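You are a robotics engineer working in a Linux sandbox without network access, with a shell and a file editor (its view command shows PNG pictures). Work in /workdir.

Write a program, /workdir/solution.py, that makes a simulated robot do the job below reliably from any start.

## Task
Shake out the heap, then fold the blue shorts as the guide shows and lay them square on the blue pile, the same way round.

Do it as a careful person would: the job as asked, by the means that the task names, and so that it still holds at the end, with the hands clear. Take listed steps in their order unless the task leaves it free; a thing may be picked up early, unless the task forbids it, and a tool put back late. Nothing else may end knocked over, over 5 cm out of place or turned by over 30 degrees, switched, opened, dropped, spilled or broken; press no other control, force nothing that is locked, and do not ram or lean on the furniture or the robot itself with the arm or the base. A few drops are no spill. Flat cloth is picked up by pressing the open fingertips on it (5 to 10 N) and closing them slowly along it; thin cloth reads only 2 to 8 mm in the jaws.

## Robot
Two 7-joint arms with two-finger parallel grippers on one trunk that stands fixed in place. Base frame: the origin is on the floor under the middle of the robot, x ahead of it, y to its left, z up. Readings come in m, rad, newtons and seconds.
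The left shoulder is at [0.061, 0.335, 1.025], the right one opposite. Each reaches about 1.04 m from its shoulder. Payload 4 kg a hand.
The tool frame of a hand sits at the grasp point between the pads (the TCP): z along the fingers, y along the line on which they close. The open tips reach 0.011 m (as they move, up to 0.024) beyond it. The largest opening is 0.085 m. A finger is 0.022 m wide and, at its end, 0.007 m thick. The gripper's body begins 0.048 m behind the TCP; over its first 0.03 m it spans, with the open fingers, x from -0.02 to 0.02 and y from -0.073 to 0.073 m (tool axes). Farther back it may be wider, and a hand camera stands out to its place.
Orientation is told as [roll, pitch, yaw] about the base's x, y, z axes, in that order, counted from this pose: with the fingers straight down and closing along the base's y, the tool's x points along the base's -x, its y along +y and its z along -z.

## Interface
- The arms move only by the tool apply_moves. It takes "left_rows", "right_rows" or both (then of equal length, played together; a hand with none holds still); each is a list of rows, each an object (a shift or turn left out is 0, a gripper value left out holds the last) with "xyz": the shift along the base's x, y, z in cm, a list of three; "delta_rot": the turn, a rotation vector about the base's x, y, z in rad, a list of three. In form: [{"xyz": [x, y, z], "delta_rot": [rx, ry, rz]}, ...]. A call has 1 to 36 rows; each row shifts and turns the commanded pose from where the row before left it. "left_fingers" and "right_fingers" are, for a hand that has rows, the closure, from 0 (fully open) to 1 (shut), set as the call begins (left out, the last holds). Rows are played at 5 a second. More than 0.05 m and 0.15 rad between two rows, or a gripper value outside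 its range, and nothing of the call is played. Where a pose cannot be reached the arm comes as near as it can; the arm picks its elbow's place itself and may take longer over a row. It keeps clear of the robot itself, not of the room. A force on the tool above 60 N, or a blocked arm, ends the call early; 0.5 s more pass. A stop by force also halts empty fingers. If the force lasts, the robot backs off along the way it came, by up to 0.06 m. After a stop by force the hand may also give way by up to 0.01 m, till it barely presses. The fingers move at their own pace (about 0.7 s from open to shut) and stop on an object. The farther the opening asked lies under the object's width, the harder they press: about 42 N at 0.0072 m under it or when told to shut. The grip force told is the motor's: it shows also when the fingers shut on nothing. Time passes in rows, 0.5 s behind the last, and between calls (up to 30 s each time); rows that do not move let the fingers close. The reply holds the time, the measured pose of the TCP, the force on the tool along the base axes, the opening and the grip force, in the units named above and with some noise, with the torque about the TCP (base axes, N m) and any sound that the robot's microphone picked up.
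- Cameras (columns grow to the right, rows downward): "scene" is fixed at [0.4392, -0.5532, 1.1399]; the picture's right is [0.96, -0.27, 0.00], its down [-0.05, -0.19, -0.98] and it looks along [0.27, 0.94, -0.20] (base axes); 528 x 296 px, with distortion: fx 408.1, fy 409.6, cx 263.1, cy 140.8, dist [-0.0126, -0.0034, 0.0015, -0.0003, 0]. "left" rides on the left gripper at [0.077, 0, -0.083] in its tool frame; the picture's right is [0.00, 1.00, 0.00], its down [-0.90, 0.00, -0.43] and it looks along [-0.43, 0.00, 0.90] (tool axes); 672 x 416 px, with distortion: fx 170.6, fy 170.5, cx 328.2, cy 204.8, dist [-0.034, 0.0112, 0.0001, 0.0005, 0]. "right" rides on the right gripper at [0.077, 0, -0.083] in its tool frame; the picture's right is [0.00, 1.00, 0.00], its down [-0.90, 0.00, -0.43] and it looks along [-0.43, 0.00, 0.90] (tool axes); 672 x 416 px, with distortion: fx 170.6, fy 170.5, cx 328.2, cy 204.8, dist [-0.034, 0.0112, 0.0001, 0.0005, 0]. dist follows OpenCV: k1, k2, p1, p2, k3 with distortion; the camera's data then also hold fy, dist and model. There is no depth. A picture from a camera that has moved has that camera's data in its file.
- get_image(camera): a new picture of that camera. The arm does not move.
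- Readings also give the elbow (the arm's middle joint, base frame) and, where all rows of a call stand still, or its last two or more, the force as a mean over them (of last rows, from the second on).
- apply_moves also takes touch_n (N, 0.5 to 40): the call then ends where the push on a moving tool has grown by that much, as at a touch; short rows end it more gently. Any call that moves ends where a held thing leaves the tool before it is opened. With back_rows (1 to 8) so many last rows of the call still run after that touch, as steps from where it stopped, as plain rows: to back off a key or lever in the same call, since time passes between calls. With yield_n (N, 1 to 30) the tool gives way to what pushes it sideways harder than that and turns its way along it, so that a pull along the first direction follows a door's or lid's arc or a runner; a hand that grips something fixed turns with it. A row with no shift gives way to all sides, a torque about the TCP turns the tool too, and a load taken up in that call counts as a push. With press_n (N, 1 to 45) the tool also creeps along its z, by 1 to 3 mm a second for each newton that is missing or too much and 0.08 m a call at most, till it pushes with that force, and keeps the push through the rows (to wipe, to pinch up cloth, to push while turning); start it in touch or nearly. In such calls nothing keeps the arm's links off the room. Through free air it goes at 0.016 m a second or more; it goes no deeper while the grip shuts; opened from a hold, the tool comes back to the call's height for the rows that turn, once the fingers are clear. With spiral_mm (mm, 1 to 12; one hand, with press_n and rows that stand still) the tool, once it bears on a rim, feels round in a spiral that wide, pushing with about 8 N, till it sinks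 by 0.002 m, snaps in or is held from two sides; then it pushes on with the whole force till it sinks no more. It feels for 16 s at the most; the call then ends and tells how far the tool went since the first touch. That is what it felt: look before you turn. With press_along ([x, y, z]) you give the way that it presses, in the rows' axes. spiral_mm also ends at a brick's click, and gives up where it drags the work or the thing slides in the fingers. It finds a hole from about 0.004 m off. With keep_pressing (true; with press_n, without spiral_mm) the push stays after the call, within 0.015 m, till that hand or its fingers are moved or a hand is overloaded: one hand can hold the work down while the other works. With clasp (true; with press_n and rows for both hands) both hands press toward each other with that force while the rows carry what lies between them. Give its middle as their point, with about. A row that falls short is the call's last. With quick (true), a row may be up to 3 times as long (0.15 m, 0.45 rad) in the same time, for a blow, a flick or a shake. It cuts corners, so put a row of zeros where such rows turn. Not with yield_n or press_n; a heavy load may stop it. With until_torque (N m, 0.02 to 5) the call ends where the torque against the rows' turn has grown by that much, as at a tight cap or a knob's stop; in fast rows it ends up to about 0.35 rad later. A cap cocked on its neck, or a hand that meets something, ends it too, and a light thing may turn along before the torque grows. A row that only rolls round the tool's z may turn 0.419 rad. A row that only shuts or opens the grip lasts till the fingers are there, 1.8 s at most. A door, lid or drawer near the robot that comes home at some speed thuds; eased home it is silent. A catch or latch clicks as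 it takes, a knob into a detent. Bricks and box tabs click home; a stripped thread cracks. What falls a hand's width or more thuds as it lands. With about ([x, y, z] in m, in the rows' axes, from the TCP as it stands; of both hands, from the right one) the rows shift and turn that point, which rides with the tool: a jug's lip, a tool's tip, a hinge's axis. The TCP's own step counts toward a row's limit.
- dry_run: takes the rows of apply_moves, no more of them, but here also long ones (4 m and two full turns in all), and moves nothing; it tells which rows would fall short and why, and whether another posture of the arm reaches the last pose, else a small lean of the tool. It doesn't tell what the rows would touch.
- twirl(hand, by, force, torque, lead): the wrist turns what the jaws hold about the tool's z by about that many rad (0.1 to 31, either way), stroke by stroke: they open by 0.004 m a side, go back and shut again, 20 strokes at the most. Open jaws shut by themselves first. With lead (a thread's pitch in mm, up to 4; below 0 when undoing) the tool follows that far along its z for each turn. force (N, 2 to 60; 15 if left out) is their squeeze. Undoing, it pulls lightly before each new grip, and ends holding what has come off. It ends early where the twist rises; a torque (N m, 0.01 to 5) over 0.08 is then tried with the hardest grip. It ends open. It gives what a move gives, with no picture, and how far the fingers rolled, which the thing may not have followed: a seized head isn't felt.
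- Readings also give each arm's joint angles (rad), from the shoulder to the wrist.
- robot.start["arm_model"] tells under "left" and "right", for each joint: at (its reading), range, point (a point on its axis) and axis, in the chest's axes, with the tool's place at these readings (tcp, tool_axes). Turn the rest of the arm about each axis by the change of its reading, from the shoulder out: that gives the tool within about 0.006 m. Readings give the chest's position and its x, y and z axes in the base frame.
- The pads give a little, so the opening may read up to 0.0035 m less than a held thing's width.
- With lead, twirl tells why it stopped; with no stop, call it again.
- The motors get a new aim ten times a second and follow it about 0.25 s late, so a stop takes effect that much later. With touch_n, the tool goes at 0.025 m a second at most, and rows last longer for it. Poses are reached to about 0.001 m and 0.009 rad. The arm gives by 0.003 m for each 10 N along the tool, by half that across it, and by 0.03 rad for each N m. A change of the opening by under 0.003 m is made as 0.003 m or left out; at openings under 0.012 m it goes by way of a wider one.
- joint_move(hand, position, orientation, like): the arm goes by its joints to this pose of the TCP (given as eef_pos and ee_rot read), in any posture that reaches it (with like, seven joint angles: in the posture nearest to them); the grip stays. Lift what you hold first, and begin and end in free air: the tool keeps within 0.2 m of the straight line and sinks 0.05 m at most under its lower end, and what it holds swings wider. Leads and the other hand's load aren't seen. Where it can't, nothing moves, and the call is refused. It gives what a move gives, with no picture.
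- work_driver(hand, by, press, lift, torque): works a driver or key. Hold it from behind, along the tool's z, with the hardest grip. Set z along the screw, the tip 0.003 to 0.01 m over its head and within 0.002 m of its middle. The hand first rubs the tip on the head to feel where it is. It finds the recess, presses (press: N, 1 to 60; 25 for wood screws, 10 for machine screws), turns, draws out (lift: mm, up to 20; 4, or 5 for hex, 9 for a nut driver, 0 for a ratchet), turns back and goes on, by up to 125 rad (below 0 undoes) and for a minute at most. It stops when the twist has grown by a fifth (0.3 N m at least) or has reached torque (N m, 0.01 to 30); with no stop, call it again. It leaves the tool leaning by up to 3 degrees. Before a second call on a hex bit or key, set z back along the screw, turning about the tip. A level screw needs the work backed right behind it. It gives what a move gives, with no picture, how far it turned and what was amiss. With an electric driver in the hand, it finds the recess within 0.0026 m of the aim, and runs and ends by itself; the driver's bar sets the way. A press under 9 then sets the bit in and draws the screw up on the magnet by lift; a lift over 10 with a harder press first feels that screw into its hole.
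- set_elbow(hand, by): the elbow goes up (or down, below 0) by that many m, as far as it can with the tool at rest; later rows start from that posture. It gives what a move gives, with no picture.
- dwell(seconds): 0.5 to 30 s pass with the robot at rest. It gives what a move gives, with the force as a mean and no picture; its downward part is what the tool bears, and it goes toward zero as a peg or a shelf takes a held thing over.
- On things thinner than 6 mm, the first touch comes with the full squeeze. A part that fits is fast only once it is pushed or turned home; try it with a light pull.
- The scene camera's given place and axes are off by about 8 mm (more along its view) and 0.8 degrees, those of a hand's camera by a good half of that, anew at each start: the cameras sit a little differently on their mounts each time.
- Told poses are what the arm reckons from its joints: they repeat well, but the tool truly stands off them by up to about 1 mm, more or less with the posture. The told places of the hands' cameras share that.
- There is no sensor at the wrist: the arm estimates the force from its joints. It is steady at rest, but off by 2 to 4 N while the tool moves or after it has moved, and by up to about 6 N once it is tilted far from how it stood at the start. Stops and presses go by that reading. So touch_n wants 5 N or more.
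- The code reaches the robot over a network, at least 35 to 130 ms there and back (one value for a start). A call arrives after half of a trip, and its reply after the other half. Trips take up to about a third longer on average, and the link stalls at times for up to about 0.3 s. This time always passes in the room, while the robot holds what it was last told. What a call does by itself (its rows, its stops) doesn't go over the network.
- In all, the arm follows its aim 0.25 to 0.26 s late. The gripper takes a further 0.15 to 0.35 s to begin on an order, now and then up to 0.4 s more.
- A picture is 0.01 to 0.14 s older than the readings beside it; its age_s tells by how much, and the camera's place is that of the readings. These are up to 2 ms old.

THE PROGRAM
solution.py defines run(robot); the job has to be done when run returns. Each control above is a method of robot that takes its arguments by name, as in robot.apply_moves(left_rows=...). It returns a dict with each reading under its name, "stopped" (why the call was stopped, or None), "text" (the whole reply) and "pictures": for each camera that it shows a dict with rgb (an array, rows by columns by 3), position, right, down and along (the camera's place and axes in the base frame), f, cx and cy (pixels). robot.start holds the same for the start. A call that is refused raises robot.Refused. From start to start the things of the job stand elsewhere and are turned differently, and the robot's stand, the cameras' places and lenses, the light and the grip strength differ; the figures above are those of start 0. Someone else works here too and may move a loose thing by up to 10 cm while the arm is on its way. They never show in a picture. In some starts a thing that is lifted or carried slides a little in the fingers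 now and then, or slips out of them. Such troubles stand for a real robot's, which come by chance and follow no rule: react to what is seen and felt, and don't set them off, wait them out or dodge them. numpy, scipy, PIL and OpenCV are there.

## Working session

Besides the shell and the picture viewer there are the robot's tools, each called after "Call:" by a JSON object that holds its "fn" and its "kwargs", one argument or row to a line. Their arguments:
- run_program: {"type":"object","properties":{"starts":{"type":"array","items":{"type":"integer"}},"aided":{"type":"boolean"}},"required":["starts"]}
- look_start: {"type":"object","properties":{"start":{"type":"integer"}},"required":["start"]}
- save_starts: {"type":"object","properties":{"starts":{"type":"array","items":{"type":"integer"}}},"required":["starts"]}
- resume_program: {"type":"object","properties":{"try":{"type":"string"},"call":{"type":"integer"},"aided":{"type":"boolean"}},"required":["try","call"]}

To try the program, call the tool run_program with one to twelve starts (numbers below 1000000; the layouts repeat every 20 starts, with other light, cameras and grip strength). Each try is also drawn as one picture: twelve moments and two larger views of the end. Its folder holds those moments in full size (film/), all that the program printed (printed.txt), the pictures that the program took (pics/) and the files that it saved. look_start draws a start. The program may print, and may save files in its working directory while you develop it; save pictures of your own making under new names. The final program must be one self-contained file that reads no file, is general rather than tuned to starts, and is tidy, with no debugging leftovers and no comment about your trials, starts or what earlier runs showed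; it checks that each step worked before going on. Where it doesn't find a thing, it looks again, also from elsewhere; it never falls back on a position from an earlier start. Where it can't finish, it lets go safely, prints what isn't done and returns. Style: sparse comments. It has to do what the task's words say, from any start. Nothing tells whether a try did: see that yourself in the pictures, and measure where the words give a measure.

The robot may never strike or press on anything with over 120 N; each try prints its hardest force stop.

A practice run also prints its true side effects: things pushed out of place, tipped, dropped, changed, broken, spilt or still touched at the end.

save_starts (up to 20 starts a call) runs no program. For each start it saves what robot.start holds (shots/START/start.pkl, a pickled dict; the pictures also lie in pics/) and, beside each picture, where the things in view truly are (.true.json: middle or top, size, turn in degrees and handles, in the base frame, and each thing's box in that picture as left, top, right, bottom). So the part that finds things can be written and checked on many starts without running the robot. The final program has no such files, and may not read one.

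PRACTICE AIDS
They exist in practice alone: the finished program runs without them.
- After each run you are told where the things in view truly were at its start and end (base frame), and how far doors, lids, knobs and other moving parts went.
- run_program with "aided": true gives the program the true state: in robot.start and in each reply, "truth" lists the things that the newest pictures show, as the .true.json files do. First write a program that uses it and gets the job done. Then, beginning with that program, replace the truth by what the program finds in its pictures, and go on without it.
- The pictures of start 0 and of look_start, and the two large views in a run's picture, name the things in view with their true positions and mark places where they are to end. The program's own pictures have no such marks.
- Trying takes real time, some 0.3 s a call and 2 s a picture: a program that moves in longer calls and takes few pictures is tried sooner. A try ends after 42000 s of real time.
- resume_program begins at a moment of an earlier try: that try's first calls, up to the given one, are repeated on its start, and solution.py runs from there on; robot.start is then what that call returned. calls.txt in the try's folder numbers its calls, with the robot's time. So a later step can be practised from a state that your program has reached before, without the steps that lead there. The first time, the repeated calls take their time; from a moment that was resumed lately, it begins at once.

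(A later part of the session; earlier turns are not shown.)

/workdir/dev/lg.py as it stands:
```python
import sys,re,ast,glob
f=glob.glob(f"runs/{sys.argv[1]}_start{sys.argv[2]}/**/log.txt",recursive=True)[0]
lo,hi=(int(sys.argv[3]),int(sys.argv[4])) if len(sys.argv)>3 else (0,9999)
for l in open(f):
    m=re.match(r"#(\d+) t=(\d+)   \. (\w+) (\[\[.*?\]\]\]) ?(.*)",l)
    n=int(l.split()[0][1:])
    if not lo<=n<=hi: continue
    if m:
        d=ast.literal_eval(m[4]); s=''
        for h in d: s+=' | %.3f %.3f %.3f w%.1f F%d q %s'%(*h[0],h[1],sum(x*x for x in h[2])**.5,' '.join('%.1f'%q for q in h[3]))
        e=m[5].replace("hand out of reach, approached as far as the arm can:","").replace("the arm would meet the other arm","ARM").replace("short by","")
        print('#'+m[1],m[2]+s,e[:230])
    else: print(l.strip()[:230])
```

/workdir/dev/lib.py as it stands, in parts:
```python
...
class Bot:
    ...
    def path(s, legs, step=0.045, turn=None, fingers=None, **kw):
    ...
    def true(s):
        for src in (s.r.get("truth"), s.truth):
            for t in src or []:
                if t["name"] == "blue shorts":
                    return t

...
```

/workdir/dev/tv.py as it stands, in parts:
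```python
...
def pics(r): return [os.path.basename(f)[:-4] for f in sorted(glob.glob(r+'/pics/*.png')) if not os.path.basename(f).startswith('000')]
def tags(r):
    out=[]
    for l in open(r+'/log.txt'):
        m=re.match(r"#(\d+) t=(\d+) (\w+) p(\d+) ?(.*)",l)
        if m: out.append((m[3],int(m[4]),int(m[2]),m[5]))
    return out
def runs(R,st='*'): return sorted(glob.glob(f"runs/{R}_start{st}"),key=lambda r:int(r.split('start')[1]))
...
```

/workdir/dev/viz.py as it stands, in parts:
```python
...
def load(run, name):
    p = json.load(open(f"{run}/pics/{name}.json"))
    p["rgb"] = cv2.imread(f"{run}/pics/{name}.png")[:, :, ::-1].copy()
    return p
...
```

View /workdir/v/c.png

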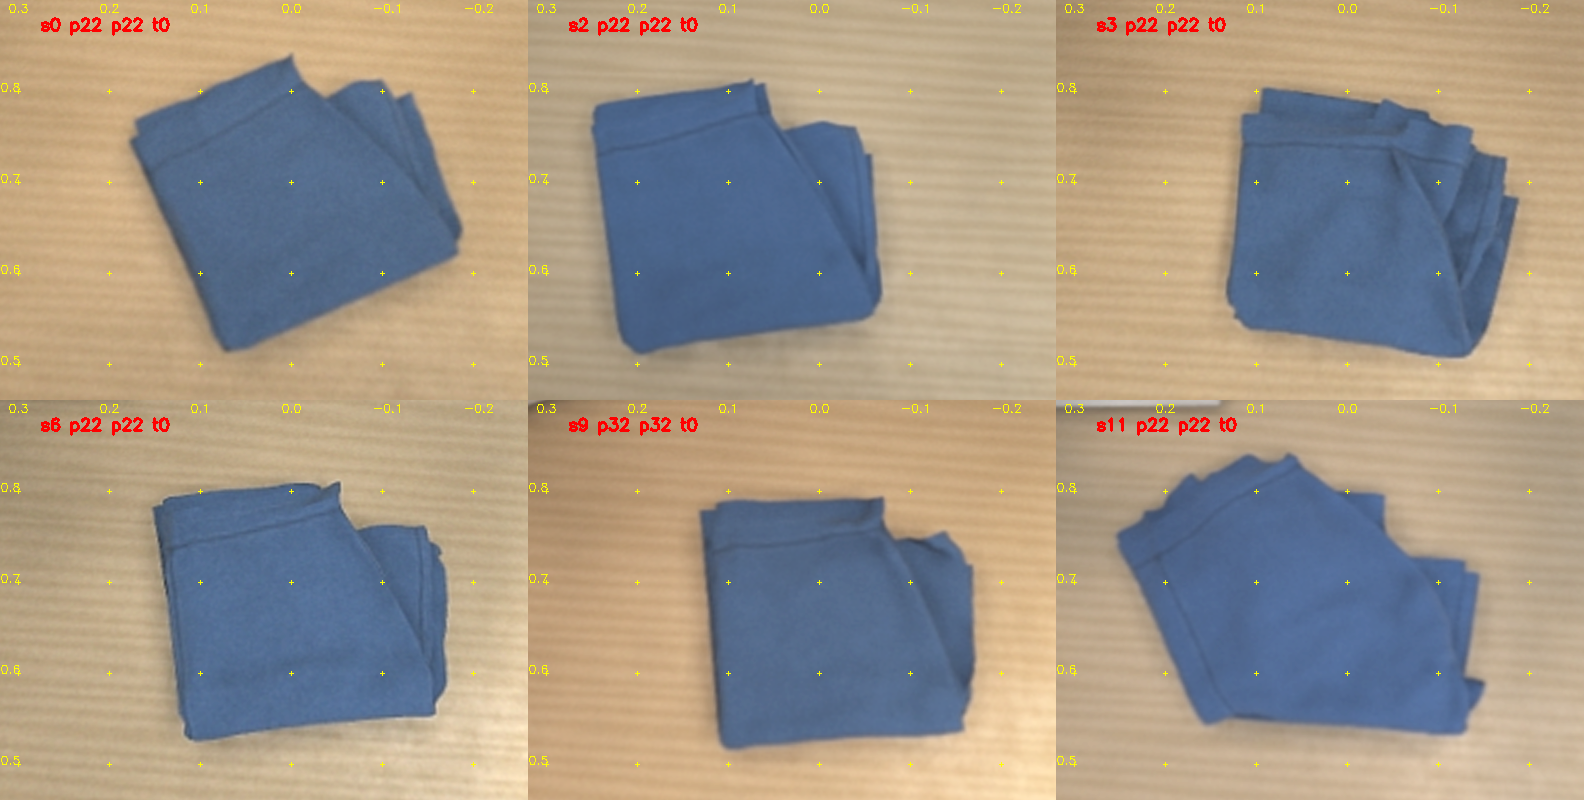

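View /workdir/v/b.png

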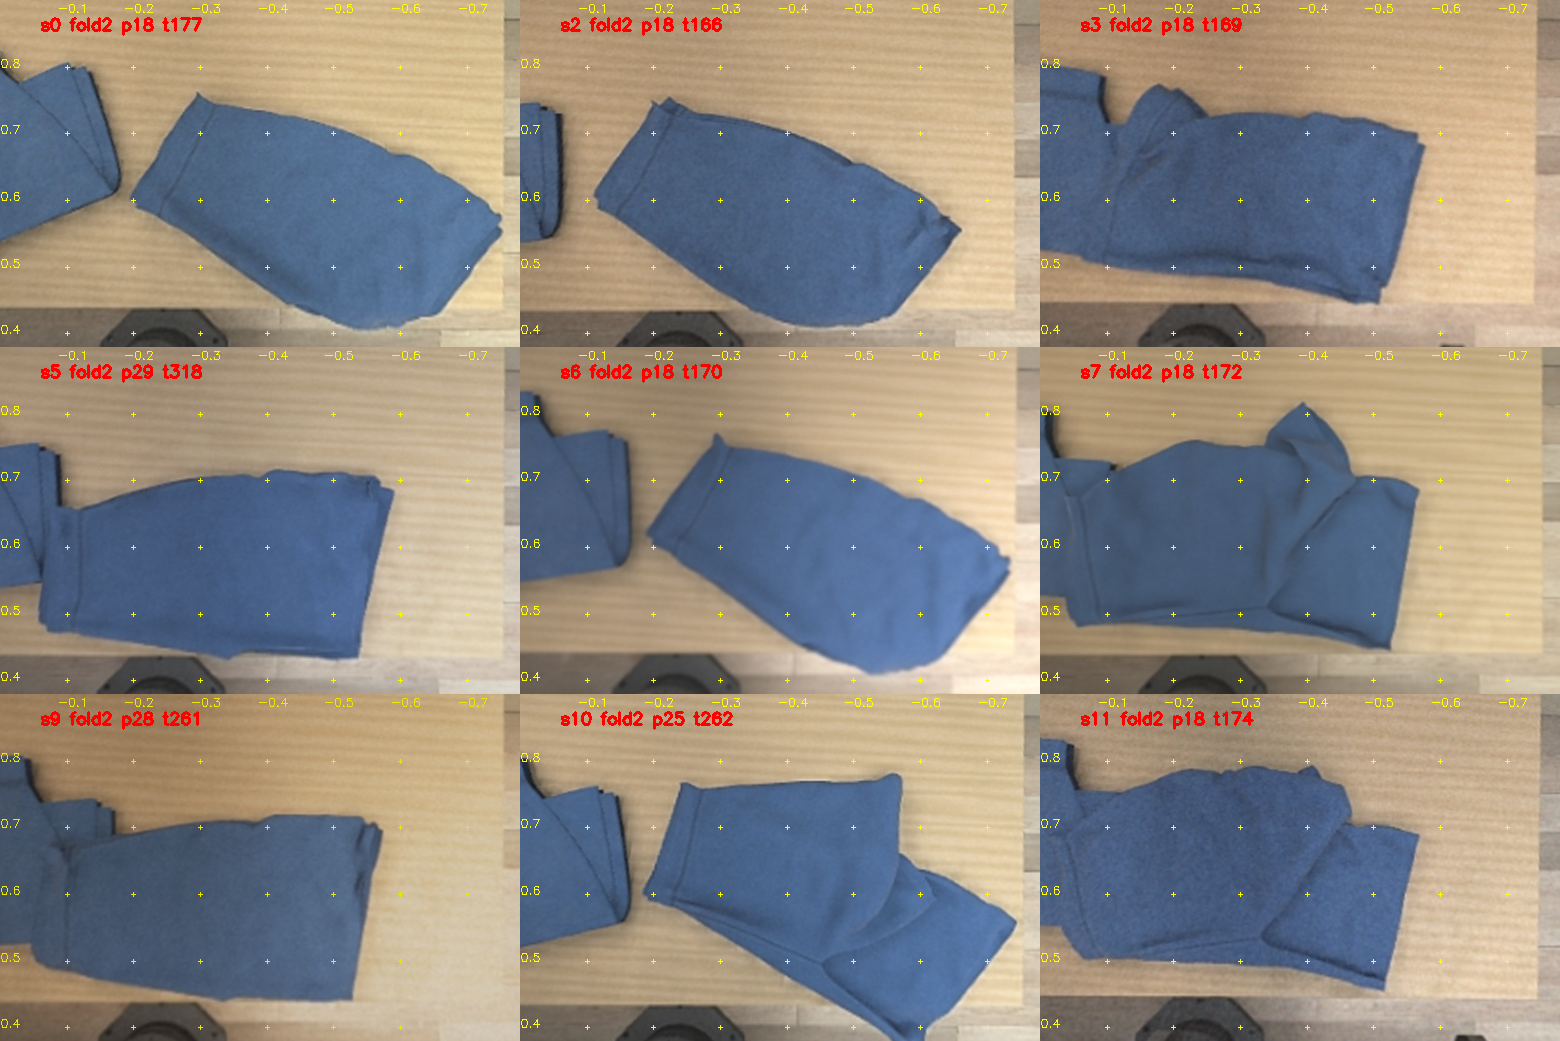

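```bash
cd /workdir; cat > dev/f1.py <<'E'
import sys,re,glob,ast
sys.path.insert(0,'dev'); import tv
for r in tv.runs(sys.argv[1]):
    L=open(r+'/log.txt').read().split('\n'); print('==',r,L[0][7:])
    on=False
    for i,l in enumerate(L):
        if 'STEP fold_legs' in l:
            on=True; w=[x for x in L[:i] if ' waist p' in x][-1]; print('  ',w.split('True')[1][:200]); out=[]; continue
        if on and (' STEP ' in l or i==len(L)-1 or ' survey ' in l): on=False; print('    ',' '.join(out)); 
        if on:
            m=re.match(r"#(\d+) t=(\d+)   \. (\w+) (\[\[.*?\]\]\]) ?(.*)",l)
            if m:
                d=ast.literal_eval(m[4]); out.append('#%s[%.1f z%d|%.1f z%d F%d]%s'%(m[1],d[0][1],1000*d[0][0][2]-700,d[1][1],1000*d[1][0][2]-700,d[1][2][2],m[5][:90]))
            elif 'TROUBLE' in l: out.append(l)
E
python3 dev/f1.py 027
```

```text
== runs/027_start0 0 {'finish': 1.0, 'gap1': 0.05, 'left': 0.025}
    [[0.431, 0.057], [0.459, -0.046]] [[0.452, 0.294], [0.47, -0.277]]
     #56[84.7 z460|84.7 z460 F0] #57[84.7 z460|84.7 z61 F0] #58[84.7 z460|84.7 z52 F3] #59[84.7 z460|85.1 z51 F5] #60[84.7 z460|23.6 z63 F8] #61[84.7 z460|23.2 z94 F-1]['stopped in row 2 (right hand): the held thing left the tool; the commanded pose is now t #62[84.7 z460|23.2 z101 F2] #64[50.2 z61|73.7 z61 F0] #65[50.2 z59|74.1 z56 F5] #66[50.2 z59|74.1 z55 F8] #67[6.5 z62|4.9 z63 F9] #68[4.9 z424|4.2 z427 F-6] #70[4.6 z73|4.2 z74 F0] #71[29.6 z72|30.4 z73 F0] #72[29.6 z183|30.0 z188 F-1] #73[85.1 z460|85.1 z459 F-1]
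== runs/027_start1 1 {'finish': 1.45, 'gap1': 0.05, 'left': 0.015}
    [[0.458, 0.045], [0.456, -0.039]] [[0.46, 0.295], [0.458, -0.286]]
     #69[85.3 z462|84.8 z459 F0] #70[85.3 z462|84.8 z61 F1] #71[85.3 z462|84.8 z53 F3] #72[85.3 z462|85.3 z51 F6] #73[85.3 z462|34.8 z62 F10] #74[85.3 z462|33.3 z90 F1]['stopped in row 2 (right hand): the held thing left the tool; the commanded pose is now t #75[85.3 z462|33.3 z101 F1] #77[50.5 z61|63.3 z62 F-1] #78[50.8 z59|63.5 z58 F8] #79[51.2 z59|64.0 z58 F9] #80[6.7 z62|2.7 z63 F9] #81[50.8 z59|63.3 z58 F3] #82[50.5 z116|63.3 z163 F-4]['left hand out of reach, approached as far as the arm can: row 3 (row 3: the arm would me #83[85.3 z460|85.3 z465 F0]
== runs/027_start2 2 {'finish': 1.0, 'gap1': 0.038, 'left': 0.032}
    [[0.446, 0.046], [0.452, -0.028]] [[0.45, 0.287], [0.47, -0.248]]
     #55[85.2 z460|84.8 z61 F2] #56[85.2 z460|84.8 z54 F0] #57[85.2 z460|85.2 z51 F6] #58[85.2 z460|54.0 z59 F11] #59[85.2 z460|52.8 z91 F1]['stopped in row 2 (right hand): the held thing left the tool; the commanded pose is now t #60[85.2 z460|52.8 z102 F0] #62[38.0 z62|80.0 z61 F-1] #63[38.0 z61|80.0 z54 F6] #64[38.4 z61|80.3 z54 F8] #65[8.1 z62|4.0 z64 F9] #66[3.6 z424|3.6 z425 F-5] #68[3.2 z73|3.6 z75 F1] #69[30.0 z73|29.6 z75 F0] #70[30.0 z184|29.6 z189 F1] #71[84.8 z459|85.2 z459 F-1]
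== runs/027_start3 3 {'finish': 1.45, 'gap1': 0.038, 'left': 0.025}
    [[0.436, 0.042], [0.437, -0.024]] [[0.428, 0.273], [0.447, -0.267]]
     #55[85.2 z461|85.2 z460 F0] #56[85.2 z461|85.2 z61 F0] #57[85.2 z461|85.2 z52 F1] #58[85.2 z461|85.2 z51 F6] #59[85.2 z461|56.0 z59 F10] #60[85.2 z461|54.3 z91 F0]['stopped in row 2 (right hand): the held thing left the tool; the commanded pose is now t #61[85.2 z461|54.3 z101 F0] #63[38.0 z62|73.6 z62 F0] #64[38.0 z62|74.0 z55 F4] #65[38.0 z62|79.2 z53 F6] #66[8.1 z62|4.0 z63 F9] #67[7.2 z432|4.0 z430 F1] #69[3.6 z100|4.0 z68 F2] #70[29.6 z99|30.0 z67 F1] #71[29.6 z210|30.0 z181 F0] #72[85.2 z460|85.2 z460 F0]
== runs/027_start4 4 {'finish': 1.0, 'gap1': 0.05, 'left': 0.015}
    [[0.457, 0.044], [0.456, -0.064]] [[0.464, 0.276], [0.43, -0.283]]
     #134[85.1 z461|85.1 z459 F0] #135[85.1 z461|85.1 z61 F0] #136[85.1 z461|85.1 z51 F2] #137[85.1 z461|85.6 z50 F5] #138[85.1 z461|24.4 z63 F10] #139[85.1 z461|23.5 z91 F-2]['stopped in row 2 (right hand): the held thing left the tool; the commanded pose is now t #140[85.1 z461|23.5 z101 F-2] #142[50.4 z61|63.6 z62 F-2] #143[50.4 z60|64.0 z58 F6] #144[5.5 z62|4.0 z63 F9] #145[5.3 z252|0.0 z334 F0]['stopped in row 6 (right hand): the held thing left the tool; the commanded pose is now t #145 t=335 TROUBLE the cloth left the fingers
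== runs/027_start5 5 {'finish': 1.45, 'gap1': 0.05, 'left': 0.032}
    [[0.456, 0.063], [0.458, -0.036]] [[0.451, 0.3], [0.48, -0.284]]
     #111[85.3 z461|85.3 z460 F-1] #112[85.3 z462|85.3 z61 F0] #113[85.3 z461|85.3 z51 F2] #114[85.3 z461|85.3 z50 F6] #115[85.3 z461|33.5 z62 F10] #116[85.3 z461|36.0 z91 F1]['stopped in row 2 (right hand): the held thing left the tool; the commanded pose is now t #117[85.3 z461|35.6 z101 F0] #119[50.4 z61|80.3 z62 F1] #120[50.4 z59|80.3 z54 F2] #121[50.4 z59|80.6 z53 F7] #122[5.0 z62|3.2 z63 F9] #123[4.7 z423|3.2 z422 F-2] #125[4.7 z107|3.2 z78 F0] #126[29.9 z105|30.2 z77 F0] #127[29.9 z216|30.2 z191 F-1] #128[85.3 z459|85.3 z460 F1]
== runs/027_start6 6 {'finish': 1.0, 'gap1': 0.038, 'left': 0.025}
    [[0.439, 0.049], [0.452, -0.024]] [[0.445, 0.295], [0.46, -0.265]]
     #55[85.1 z461|85.1 z62 F0] #56[85.1 z461|85.1 z53 F0] #57[85.1 z461|85.5 z50 F6] #58[85.1 z461|48.5 z60 F12] #59[85.1 z461|47.4 z90 F1]['stopped in row 2 (right hand): the held thing left the tool; the commanded pose is now t #60[85.1 z461|47.4 z101 F-1] #62[37.7 z62|73.3 z62 F1] #63[38.1 z62|73.3 z56 F4] #64[38.1 z62|74.4 z55 F8] #65[7.0 z63|4.1 z63 F9] #66[4.1 z430|3.7 z435 F-1] #68[3.7 z69|3.7 z64 F0] #69[29.6 z69|29.6 z64 F2] #70[29.6 z179|29.6 z178 F0] #71[85.1 z460|84.7 z459 F-1]
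== runs/027_start7 7 {'finish': 1.45, 'gap1': 0.038, 'left': 0.015}
    [[0.444, 0.043], [0.45, -0.04]] [[0.441, 0.297], [0.459, -0.28]]
     #55[85.1 z461|84.9 z62 F0] #56[85.1 z461|84.9 z52 F2] #57[85.1 z461|85.6 z51 F6] #58[85.1 z461|33.6 z62 F10] #59[85.1 z461|32.9 z93 F-1]['stopped in row 2 (right hand): the held thing left the tool; the commanded pose is now t #60[85.1 z461|32.9 z102 F0] #62[37.5 z61|62.8 z62 F0] #63[37.5 z61|63.3 z58 F7] #64[37.5 z61|63.7 z58 F8] #65[3.9 z61|4.8 z64 F9] #66[3.9 z430|2.3 z420 F-4] #68[3.7 z101|2.3 z79 F1] #69[29.9 z101|30.4 z79 F0] #70[29.7 z211|30.4 z193 F-1] #71[85.1 z460|85.1 z460 F1]
== runs/027_start8 8 {'finish': 1.0, 'gap1': 0.05, 'left': 0.032}
== runs/027_start9 9 {'finish': 1.45, 'gap1': 0.05, 'left': 0.025}
    [[0.446, 0.052], [0.448, -0.042]] [[0.437, 0.297], [0.465, -0.257]]
     #69[84.7 z460|84.7 z459 F0] #70[84.7 z461|84.7 z61 F-1] #71[84.7 z460|84.7 z51 F2] #72[84.7 z460|85.1 z51 F7] #73[84.7 z460|32.6 z63 F9] #74[84.7 z460|34.8 z91 F0]['stopped in row 2 (right hand): the held thing left the tool; the commanded pose is now t #75[84.7 z460|34.8 z102 F0] #77[49.6 z61|72.9 z62 F-1] #78[50.3 z59|73.6 z55 F6] #79[50.0 z59|74.0 z55 F8] #80[7.8 z62|2.2 z63 F10] #81[50.3 z60|72.9 z56 F-1] #82[50.3 z115|72.9 z170 F1]['left hand out of reach, approached as far as the arm can: row 3 (row 3: the arm would me #83[85.1 z460|84.7 z457 F0]
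    [[0.451, 0.055], [0.448, -0.044]] [[0.444, 0.291], [0.453, -0.269]]
     #97[85.1 z461|84.7 z460 F-2] #98[85.1 z461|84.7 z61 F0] #99[85.1 z461|85.1 z51 F0] #100[85.1 z461|85.5 z51 F8] #101[85.1 z461|28.5 z63 F9] #102[85.1 z461|30.7 z92 F-1]['stopped in row 2 (right hand): the held thing left the tool; the commanded pose is now t #103[85.1 z461|30.7 z101 F-1] #105[50.0 z61|72.9 z62 F0] #106[50.3 z59|73.6 z56 F4] #107[50.7 z59|74.0 z56 F8] #108[5.9 z62|4.1 z63 F9] #109[5.2 z419|3.7 z419 F-5] #111[5.2 z109|3.7 z80 F-2] #112[30.0 z107|29.6 z79 F0] #113[30.0 z218|29.6 z193 F-2] #114[85.1 z459|85.1 z460 F-1]
== runs/027_start10 10 {'finish': 1.0, 'gap1': 0.038, 'left': 0.015}
    [[0.448, 0.05], [0.46, -0.037]] [[0.454, 0.305], [0.467, -0.281]]
     #90[85.2 z461|84.8 z461 F-2] #91[85.2 z461|84.8 z61 F1] #92[85.2 z461|84.8 z54 F2] #93[85.2 z461|85.2 z51 F5] #94[85.2 z461|30.4 z62 F10] #95[85.2 z461|29.5 z92 F2]['stopped in row 2 (right hand): the held thing left the tool; the commanded pose is now t #96[85.2 z461|29.5 z101 F1] #98[37.6 z62|63.6 z63 F2] #99[37.6 z61|64.0 z58 F6] #100[37.9 z61|64.0 z58 F8] #101[7.9 z62|4.0 z62 F10] #102[4.0 z425|1.6 z420 F-4] #104[3.6 z79|1.6 z81 F1] #105[30.0 z77|30.4 z81 F1] #106[29.5 z187|30.4 z195 F-1] #107[85.2 z460|84.8 z460 F-1]
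== runs/027_start11 11 {'finish': 1.45, 'gap1': 0.038, 'left': 0.032}
    [[0.438, 0.037], [0.446, -0.027]] [[0.445, 0.282], [0.452, -0.268]]
     #55[85.1 z460|85.1 z460 F-2] #56[85.1 z460|85.1 z61 F0] #57[85.1 z460|85.1 z51 F1] #58[85.1 z460|85.1 z49 F5] #59[85.1 z460|60.9 z57 F12] #60[85.1 z460|59.5 z92 F-1]['stopped in row 2 (right hand): the held thing left the tool; the commanded pose is now t #61[85.1 z460|59.5 z102 F0] #63[38.5 z62|80.5 z62 F-1] #64[38.5 z61|80.8 z52 F6] #65[38.5 z61|81.2 z51 F4] #66[4.6 z62|5.3 z61 F9] #67[3.8 z430|4.6 z425 F-3] #69[3.8 z101|4.6 z75 F-1] #70[30.1 z101|30.4 z75 F-1] #71[30.1 z212|30.4 z189 F0] #72[85.1 z459|85.1 z460 F-1]
    [[0.444, 0.044], [0.451, -0.045]] [[0.45, 0.289], [0.463, -0.293]]
     #142[85.1 z461|85.1 z461 F0] #143[85.1 z461|85.1 z61 F1] #144[85.1 z461|85.1 z51 F0] #145[85.1 z462|85.8 z49 F7] #146[85.1 z462|42.3 z59 F12] #147[85.1 z461|41.3 z91 F0]['stopped in row 2 (right hand): the held thing left the tool; the commanded pose is now t #148[85.1 z461|41.3 z101 F0] #150[38.5 z62|80.5 z62 F0] #151[38.8 z61|80.5 z53 F2] #152[38.8 z61|80.8 z52 F7] #153[7.3 z62|3.5 z62 F9]
```

```bash
cd /workdir; python3 dev/tv.py 027 '*:closed' 0.70,0.96,-0.50,-0.22 0.0007 4 0.74
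```

```text
(no output)
```

View /workdir/v/b.png

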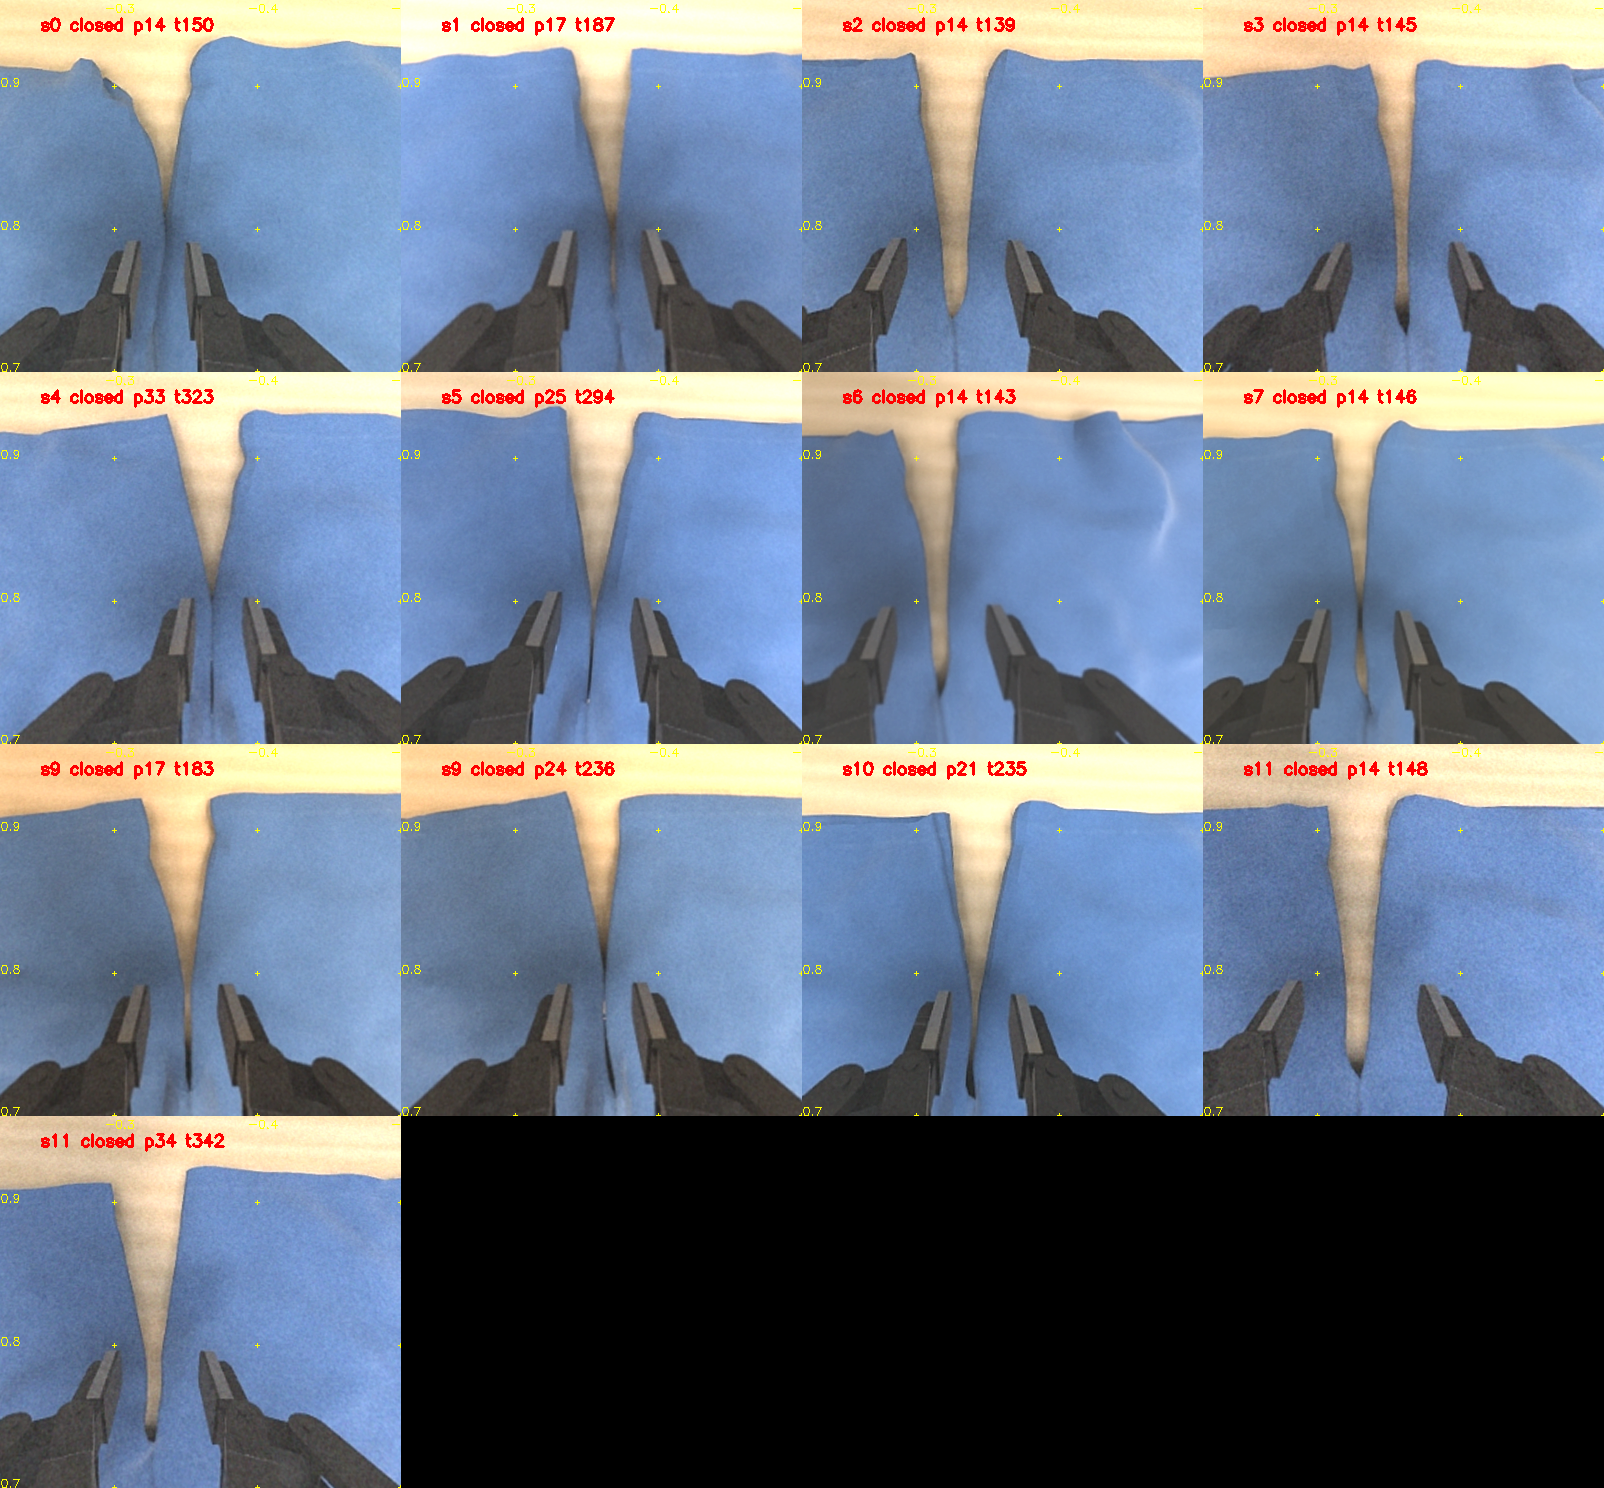

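```bash
cd /workdir; ls runs/027_start0/film; python3 - <<'E'
import cv2,glob,numpy as np
for k in (0,):
    for f in sorted(glob.glob(f'runs/027_start{k}/film/*')): print(f,cv2.imread(f).shape if f.endswith(('png','jpg')) else '')
E
python3 dev/lg.py 027 0 80 100 | cut -c1-200
```

```text
00_0s.png
01_24s.png
02_36s.png
03_58s.png
04_85s.png
05_97s.png
06_122s.png
07_141s.png
08_166s.png
09_191s.png
10_209s.png
11_225s.png
runs/027_start0/film/00_0s.png (400, 640, 3)
runs/027_start0/film/01_24s.png (400, 640, 3)
runs/027_start0/film/02_36s.png (400, 640, 3)
runs/027_start0/film/03_58s.png (400, 640, 3)
runs/027_start0/film/04_85s.png (400, 640, 3)
runs/027_start0/film/05_97s.png (400, 640, 3)
runs/027_start0/film/06_122s.png (400, 640, 3)
runs/027_start0/film/07_141s.png (400, 640, 3)
runs/027_start0/film/08_166s.png (400, 640, 3)
runs/027_start0/film/09_191s.png (400, 640, 3)
runs/027_start0/film/10_209s.png (400, 640, 3)
runs/027_start0/film/11_225s.png (400, 640, 3)
#80 187 | 0.472 -0.439 0.764 w9.9 F10 q 1.2 1.4 0.0 0.6 0.6 0.7 -1.0 | 0.645 -0.557 0.763 w9.1 F10 q -0.7 1.2 -0.8 1.1 0.8 1.2 -0.7 
#81 191 | 0.725 0.138 1.084 w6.5 F2 q 0.3 0.8 -0.4 0.7 0.5 1.4 0.7 | 0.807 -0.059 1.089 w8.4 F4 q 0.1 0.9 -0.7 0.7 0.7 1.1 -1.7 
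#82 t=191 hang2 p19 0.214 [6.5, 8.4]
#82 t=191     true [[0.846, -0.059, 0.883], [0.826, -0.104, 0.906], [0.901, 0.04, 0.851], [0.855, 0.027, 0.846]] [0.814, 0.199, 0.834] 0.14 1.097
#83 197 | 0.524 0.048 0.796 w6.1 F2 q 1.8 1.4 1.2 2.1 0.9 -0.2 -1.0 | 0.610 -0.150 0.798 w8.0 F4 q 1.1 1.2 0.9 2.3 0.1 -1.1 -2.5 
#84 t=197 laid2 p20 0.005
#84 t=197     true [[0.807, -0.089, 0.781], [0.794, -0.131, 0.779], [0.829, 0.001, 0.8], [0.821, 0.006, 0.778]] [0.765, 0.174, 0.776] 0.3 0.813
#85 198 | 0.523 0.051 0.796 w28.1 F3 q 1.8 1.4 1.2 2.1 0.9 -0.2 -1.0 | 0.610 -0.152 0.797 w28.1 F2 q 1.1 1.2 0.9 2.3 0.1 -1.0 -2.5 
#86 199 | 0.494 0.035 0.800 w28.1 F2 q 1.8 1.3 1.1 2.1 1.0 -0.1 -1.0 | 0.569 -0.164 0.802 w28.1 F2 q 1.1 1.1 0.9 2.4 0.2 -1.1 -2.4 ["left  row 3 (row 3: the arm would meet the robot's body;  0.01 m an
#87 201 | 0.494 0.035 0.802 w28.1 F2 q 1.8 1.2 1.1 2.1 1.0 -0.0 -1.0 | 0.578 -0.161 0.852 w28.1 F1 q 1.1 0.8 0.9 2.3 0.6 -0.6 -2.5 ["left  row 1 (row 1: the arm would meet the robot's body;  0.048 m a
#88 205 | 0.584 0.072 0.967 w28.1 F3 q 0.3 0.7 -0.3 1.2 0.3 1.2 0.5 | 0.669 -0.125 0.965 w28.1 F2 q 0.1 0.9 -0.7 0.9 0.5 1.4 -1.7 
#88 t=205 STEP smooth
#89 207 | 0.586 0.107 0.949 w0.0 F2 q 0.3 0.7 -0.1 1.2 0.1 1.3 -0.0 | 0.704 -0.169 0.950 w0.0 F2 q 0.0 1.0 -0.9 0.7 0.7 1.6 -0.3 
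#90 210 | 0.743 0.178 0.858 w0.0 F3 q -0.0 1.0 -0.2 0.9 -0.1 1.1 0.2 | 0.774 -0.128 0.857 w0.0 F1 q -0.1 1.3 -1.0 0.7 0.7 1.3 -0.1 
#91 212 | 0.525 0.066 0.858 w0.0 F3 q 0.2 0.6 -0.3 1.8 -0.1 0.5 0.2 | 0.808 0.010 0.856 w0.0 F2 q 0.1 1.3 -1.0 0.6 0.7 1.0 -0.1 
#92 215 | 0.598 0.104 0.858 w0.0 F2 q 0.1 0.7 -0.3 1.5 -0.1 0.7 0.2 | 0.798 0.032 0.857 w0.0 F3 q 0.1 1.3 -1.0 0.6 0.8 1.0 -0.1 
#93 218 | 0.665 0.138 0.857 w0.0 F2 q 0.0 0.8 -0.3 1.3 -0.1 0.8 0.2 | 0.622 -0.172 0.858 w0.0 F2 q -0.4 1.0 -1.0 1.5 0.7 0.9 -0.4 
#94 220 | 0.557 -0.008 0.858 w0.0 F1 q 0.3 0.7 -0.3 1.5 -0.1 0.6 0.2 | 0.698 -0.144 0.858 w0.0 F1 q -0.3 1.1 -1.0 1.1 0.7 1.0 -0.3 
#95 222 | 0.560 -0.015 0.980 w0.0 F2 q 0.6 0.8 -0.1 0.9 0.1 1.5 -0.0 | 0.700 -0.138 0.979 w0.0 F0 q 0.1 1.0 -0.6 0.7 0.5 1.5 -0.2 
#96 225 | 0.540 0.020 1.159 w85.1 F3 q 0.7 0.5 0.0 0.8 0.1 1.6 -0.6 | 0.540 -0.420 1.160 w85.1 F1 q -0.6 0.3 -0.6 1.2 0.2 1.5 0.0 
#99 t=225 placed p23 [0.008, -0.013, -0.008, -0.015, -0.006, -0.005, -0.002, 0.002] 0.975
#99 t=225     true [[0.807, -0.091, 0.779], [0.796, -0.133, 0.776], [0.833, 0.0, 0.79], [0.823, 0.005, 0.77]] [0.765, 0.174, 0.773] 0.31 0.799
```

View /workdir/runs/027_start0/film.png

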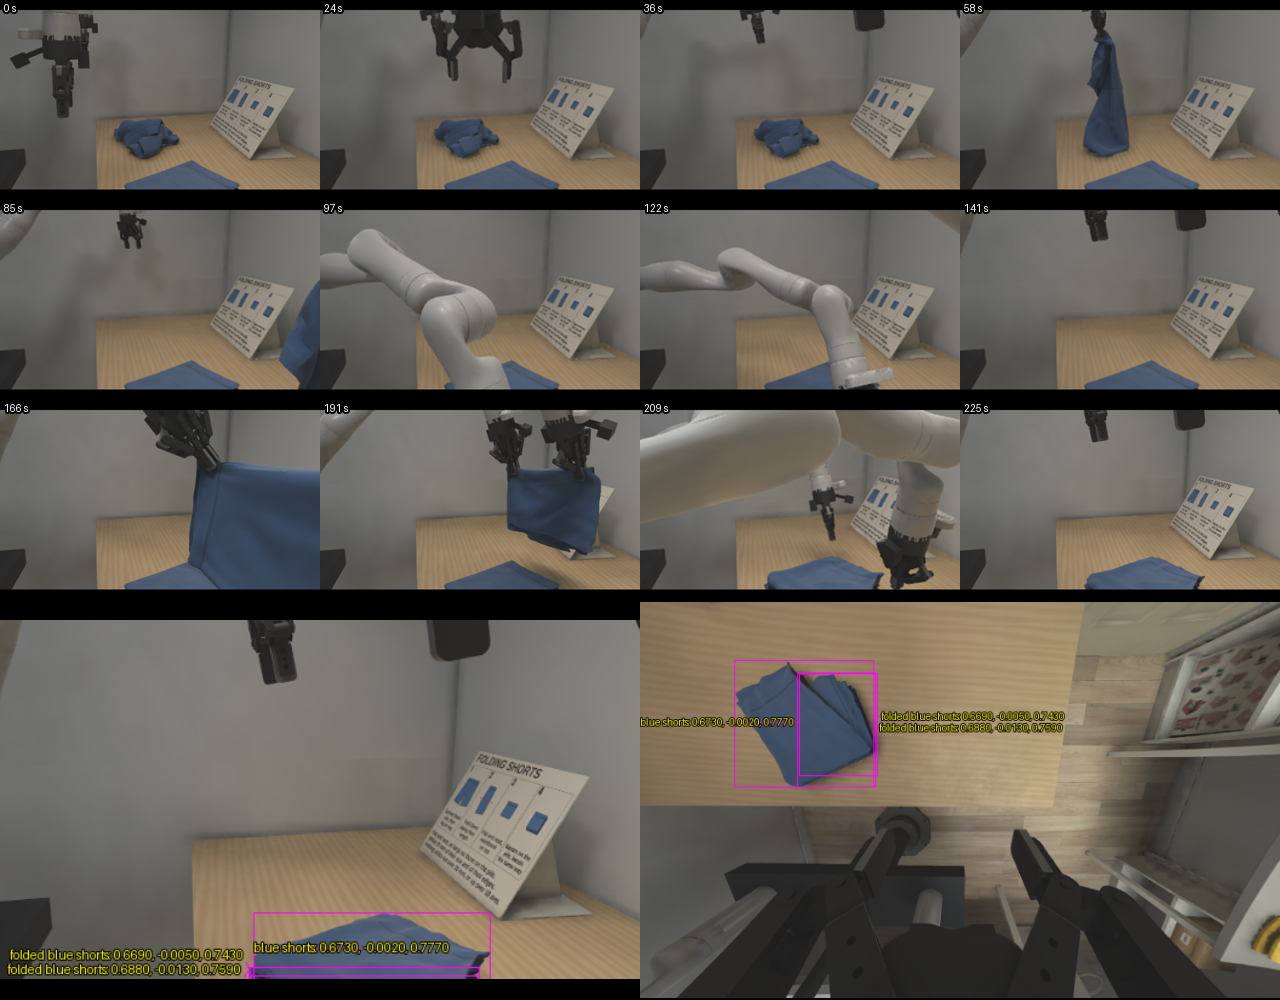

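```bash
cd /workdir; python3 - <<'E'
import sys; sys.path.insert(0,'dev')
import cv2,numpy as np,tv,viz
a=[]
for k in (0,2,3,5,6,9):
    r=f'runs/027_start{k}'; ps=tv.pics(r); T=tv.tags(r)
    row=[]
    for tag in ('hang2','laid2','placed'):
        t=[t for t in T if t[0]==tag]
        if not t: row.append(np.zeros((260,530,3),np.uint8)); continue
        im=viz.load(r,ps[t[0][1]])['rgb'][:,:,::-1]
        c=im[166:296,170:435] if tag!='hang2' else im[60:296,47:528]
        c=cv2.resize(c,(530,260),interpolation=cv2.INTER_CUBIC); c=cv2.convertScaleAbs(c,alpha=1.4); cv2.putText(c,f's{k} {tag}',(5,15),0,0.5,(0,0,255),1); row.append(c)
    a.append(np.hstack(row))
cv2.imwrite('v/b.png',np.vstack(a))
E
python3 - <<'E'
import json,glob
f=sorted(glob.glob('/workdir/shots/2/pics/*.true.json'))[0]; print(open(f).read()[:2500])
E
```

```text
{"time_s": 0.0, "things": [{"name": "blue shorts", "centre": [0.641, 0.435, 0.767], "corners": [[0.516, 0.557, 0.746], [0.598, 0.277, 0.743], [0.775, 0.392, 0.756], [0.75, 0.502, 0.766]], "top_z": 0.844, "own_corners": [[0.62, 0.484, 0.736], [0.604, 0.354, 0.736], [0.617, 0.365, 0.763], [0.591, 0.42, 0.737]], "lies_open": 0.21, "neck": [0.672, 0.358, 0.803], "box": [201, 174, 332, 276]}, {"name": "folded blue shorts", "centre": [0.668, 0.08, 0.759], "size": [0.317, 0.278, 0.016], "yaw": -83.0, "tilt": 0, "foot_top_z": [0.751, 0.767], "box": [28, 178, 214, 280]}, {"name": "folded blue shorts", "centre": [0.659, 0.079, 0.743], "size": [0.317, 0.278, 0.016], "yaw": -84.0, "tilt": 0, "foot_top_z": [0.732, 0.753], "box": [47, 178, 218, 271]}]}
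```

View /workdir/v/b.png

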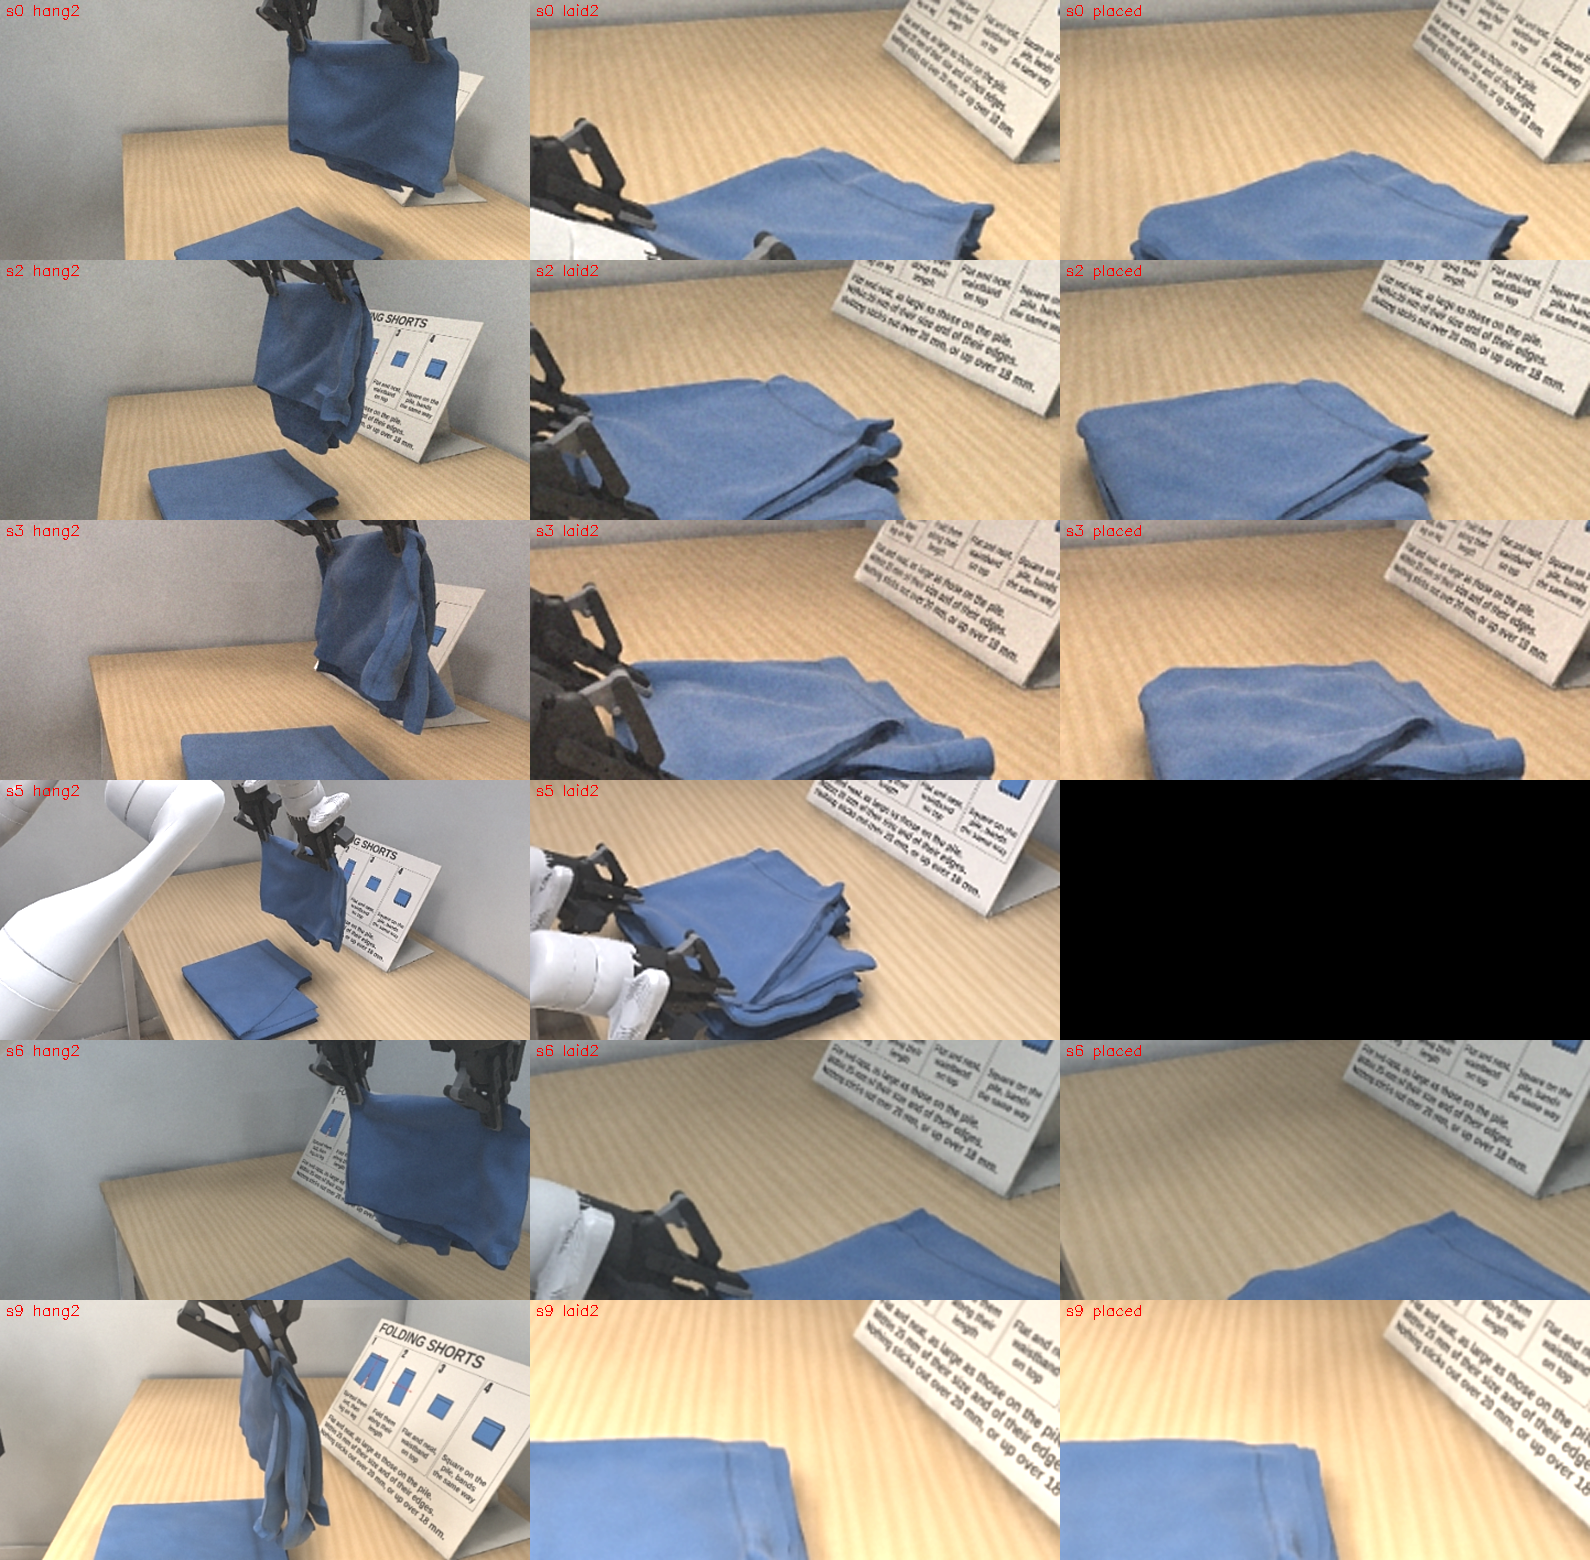

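```bash
cd /workdir; ls runs/027_start0/pics | tail -5; for r in runs/017_start0 runs/018_start0 runs/019_start0 runs/020_start0 runs/021_start0; do ls $r/pics 2>/dev/null| tail -3; done; cat runs/027_start0/printed.txt | tail -5 | cut -c1-300;  python3 dev/tv.py 027 '1:survey,4:survey,5:survey' 0.38,1.0,-0.80,-0.04 0.0029 6 0.74
```

```text
121_left.png
122_left.json
122_left.png
123_scene.json
123_scene.png
070_left.png
071_scene.json
071_scene.png
051_left.png
052_scene.json
052_scene.png
130_scene.png
132_scene.json
132_scene.png
021_left.png
025_right.json
025_right.png
060_left.png
061_scene.json
061_scene.png
#0 t=0 0 {'finish': 1.0, 'gap1': 0.05, 'left': 0.025} begin pick_up take shake_out @116(0.57) spread @138(0.91) fold_legs @177(0.48) fold_onto_pile smooth @225 | OK real 2960
```

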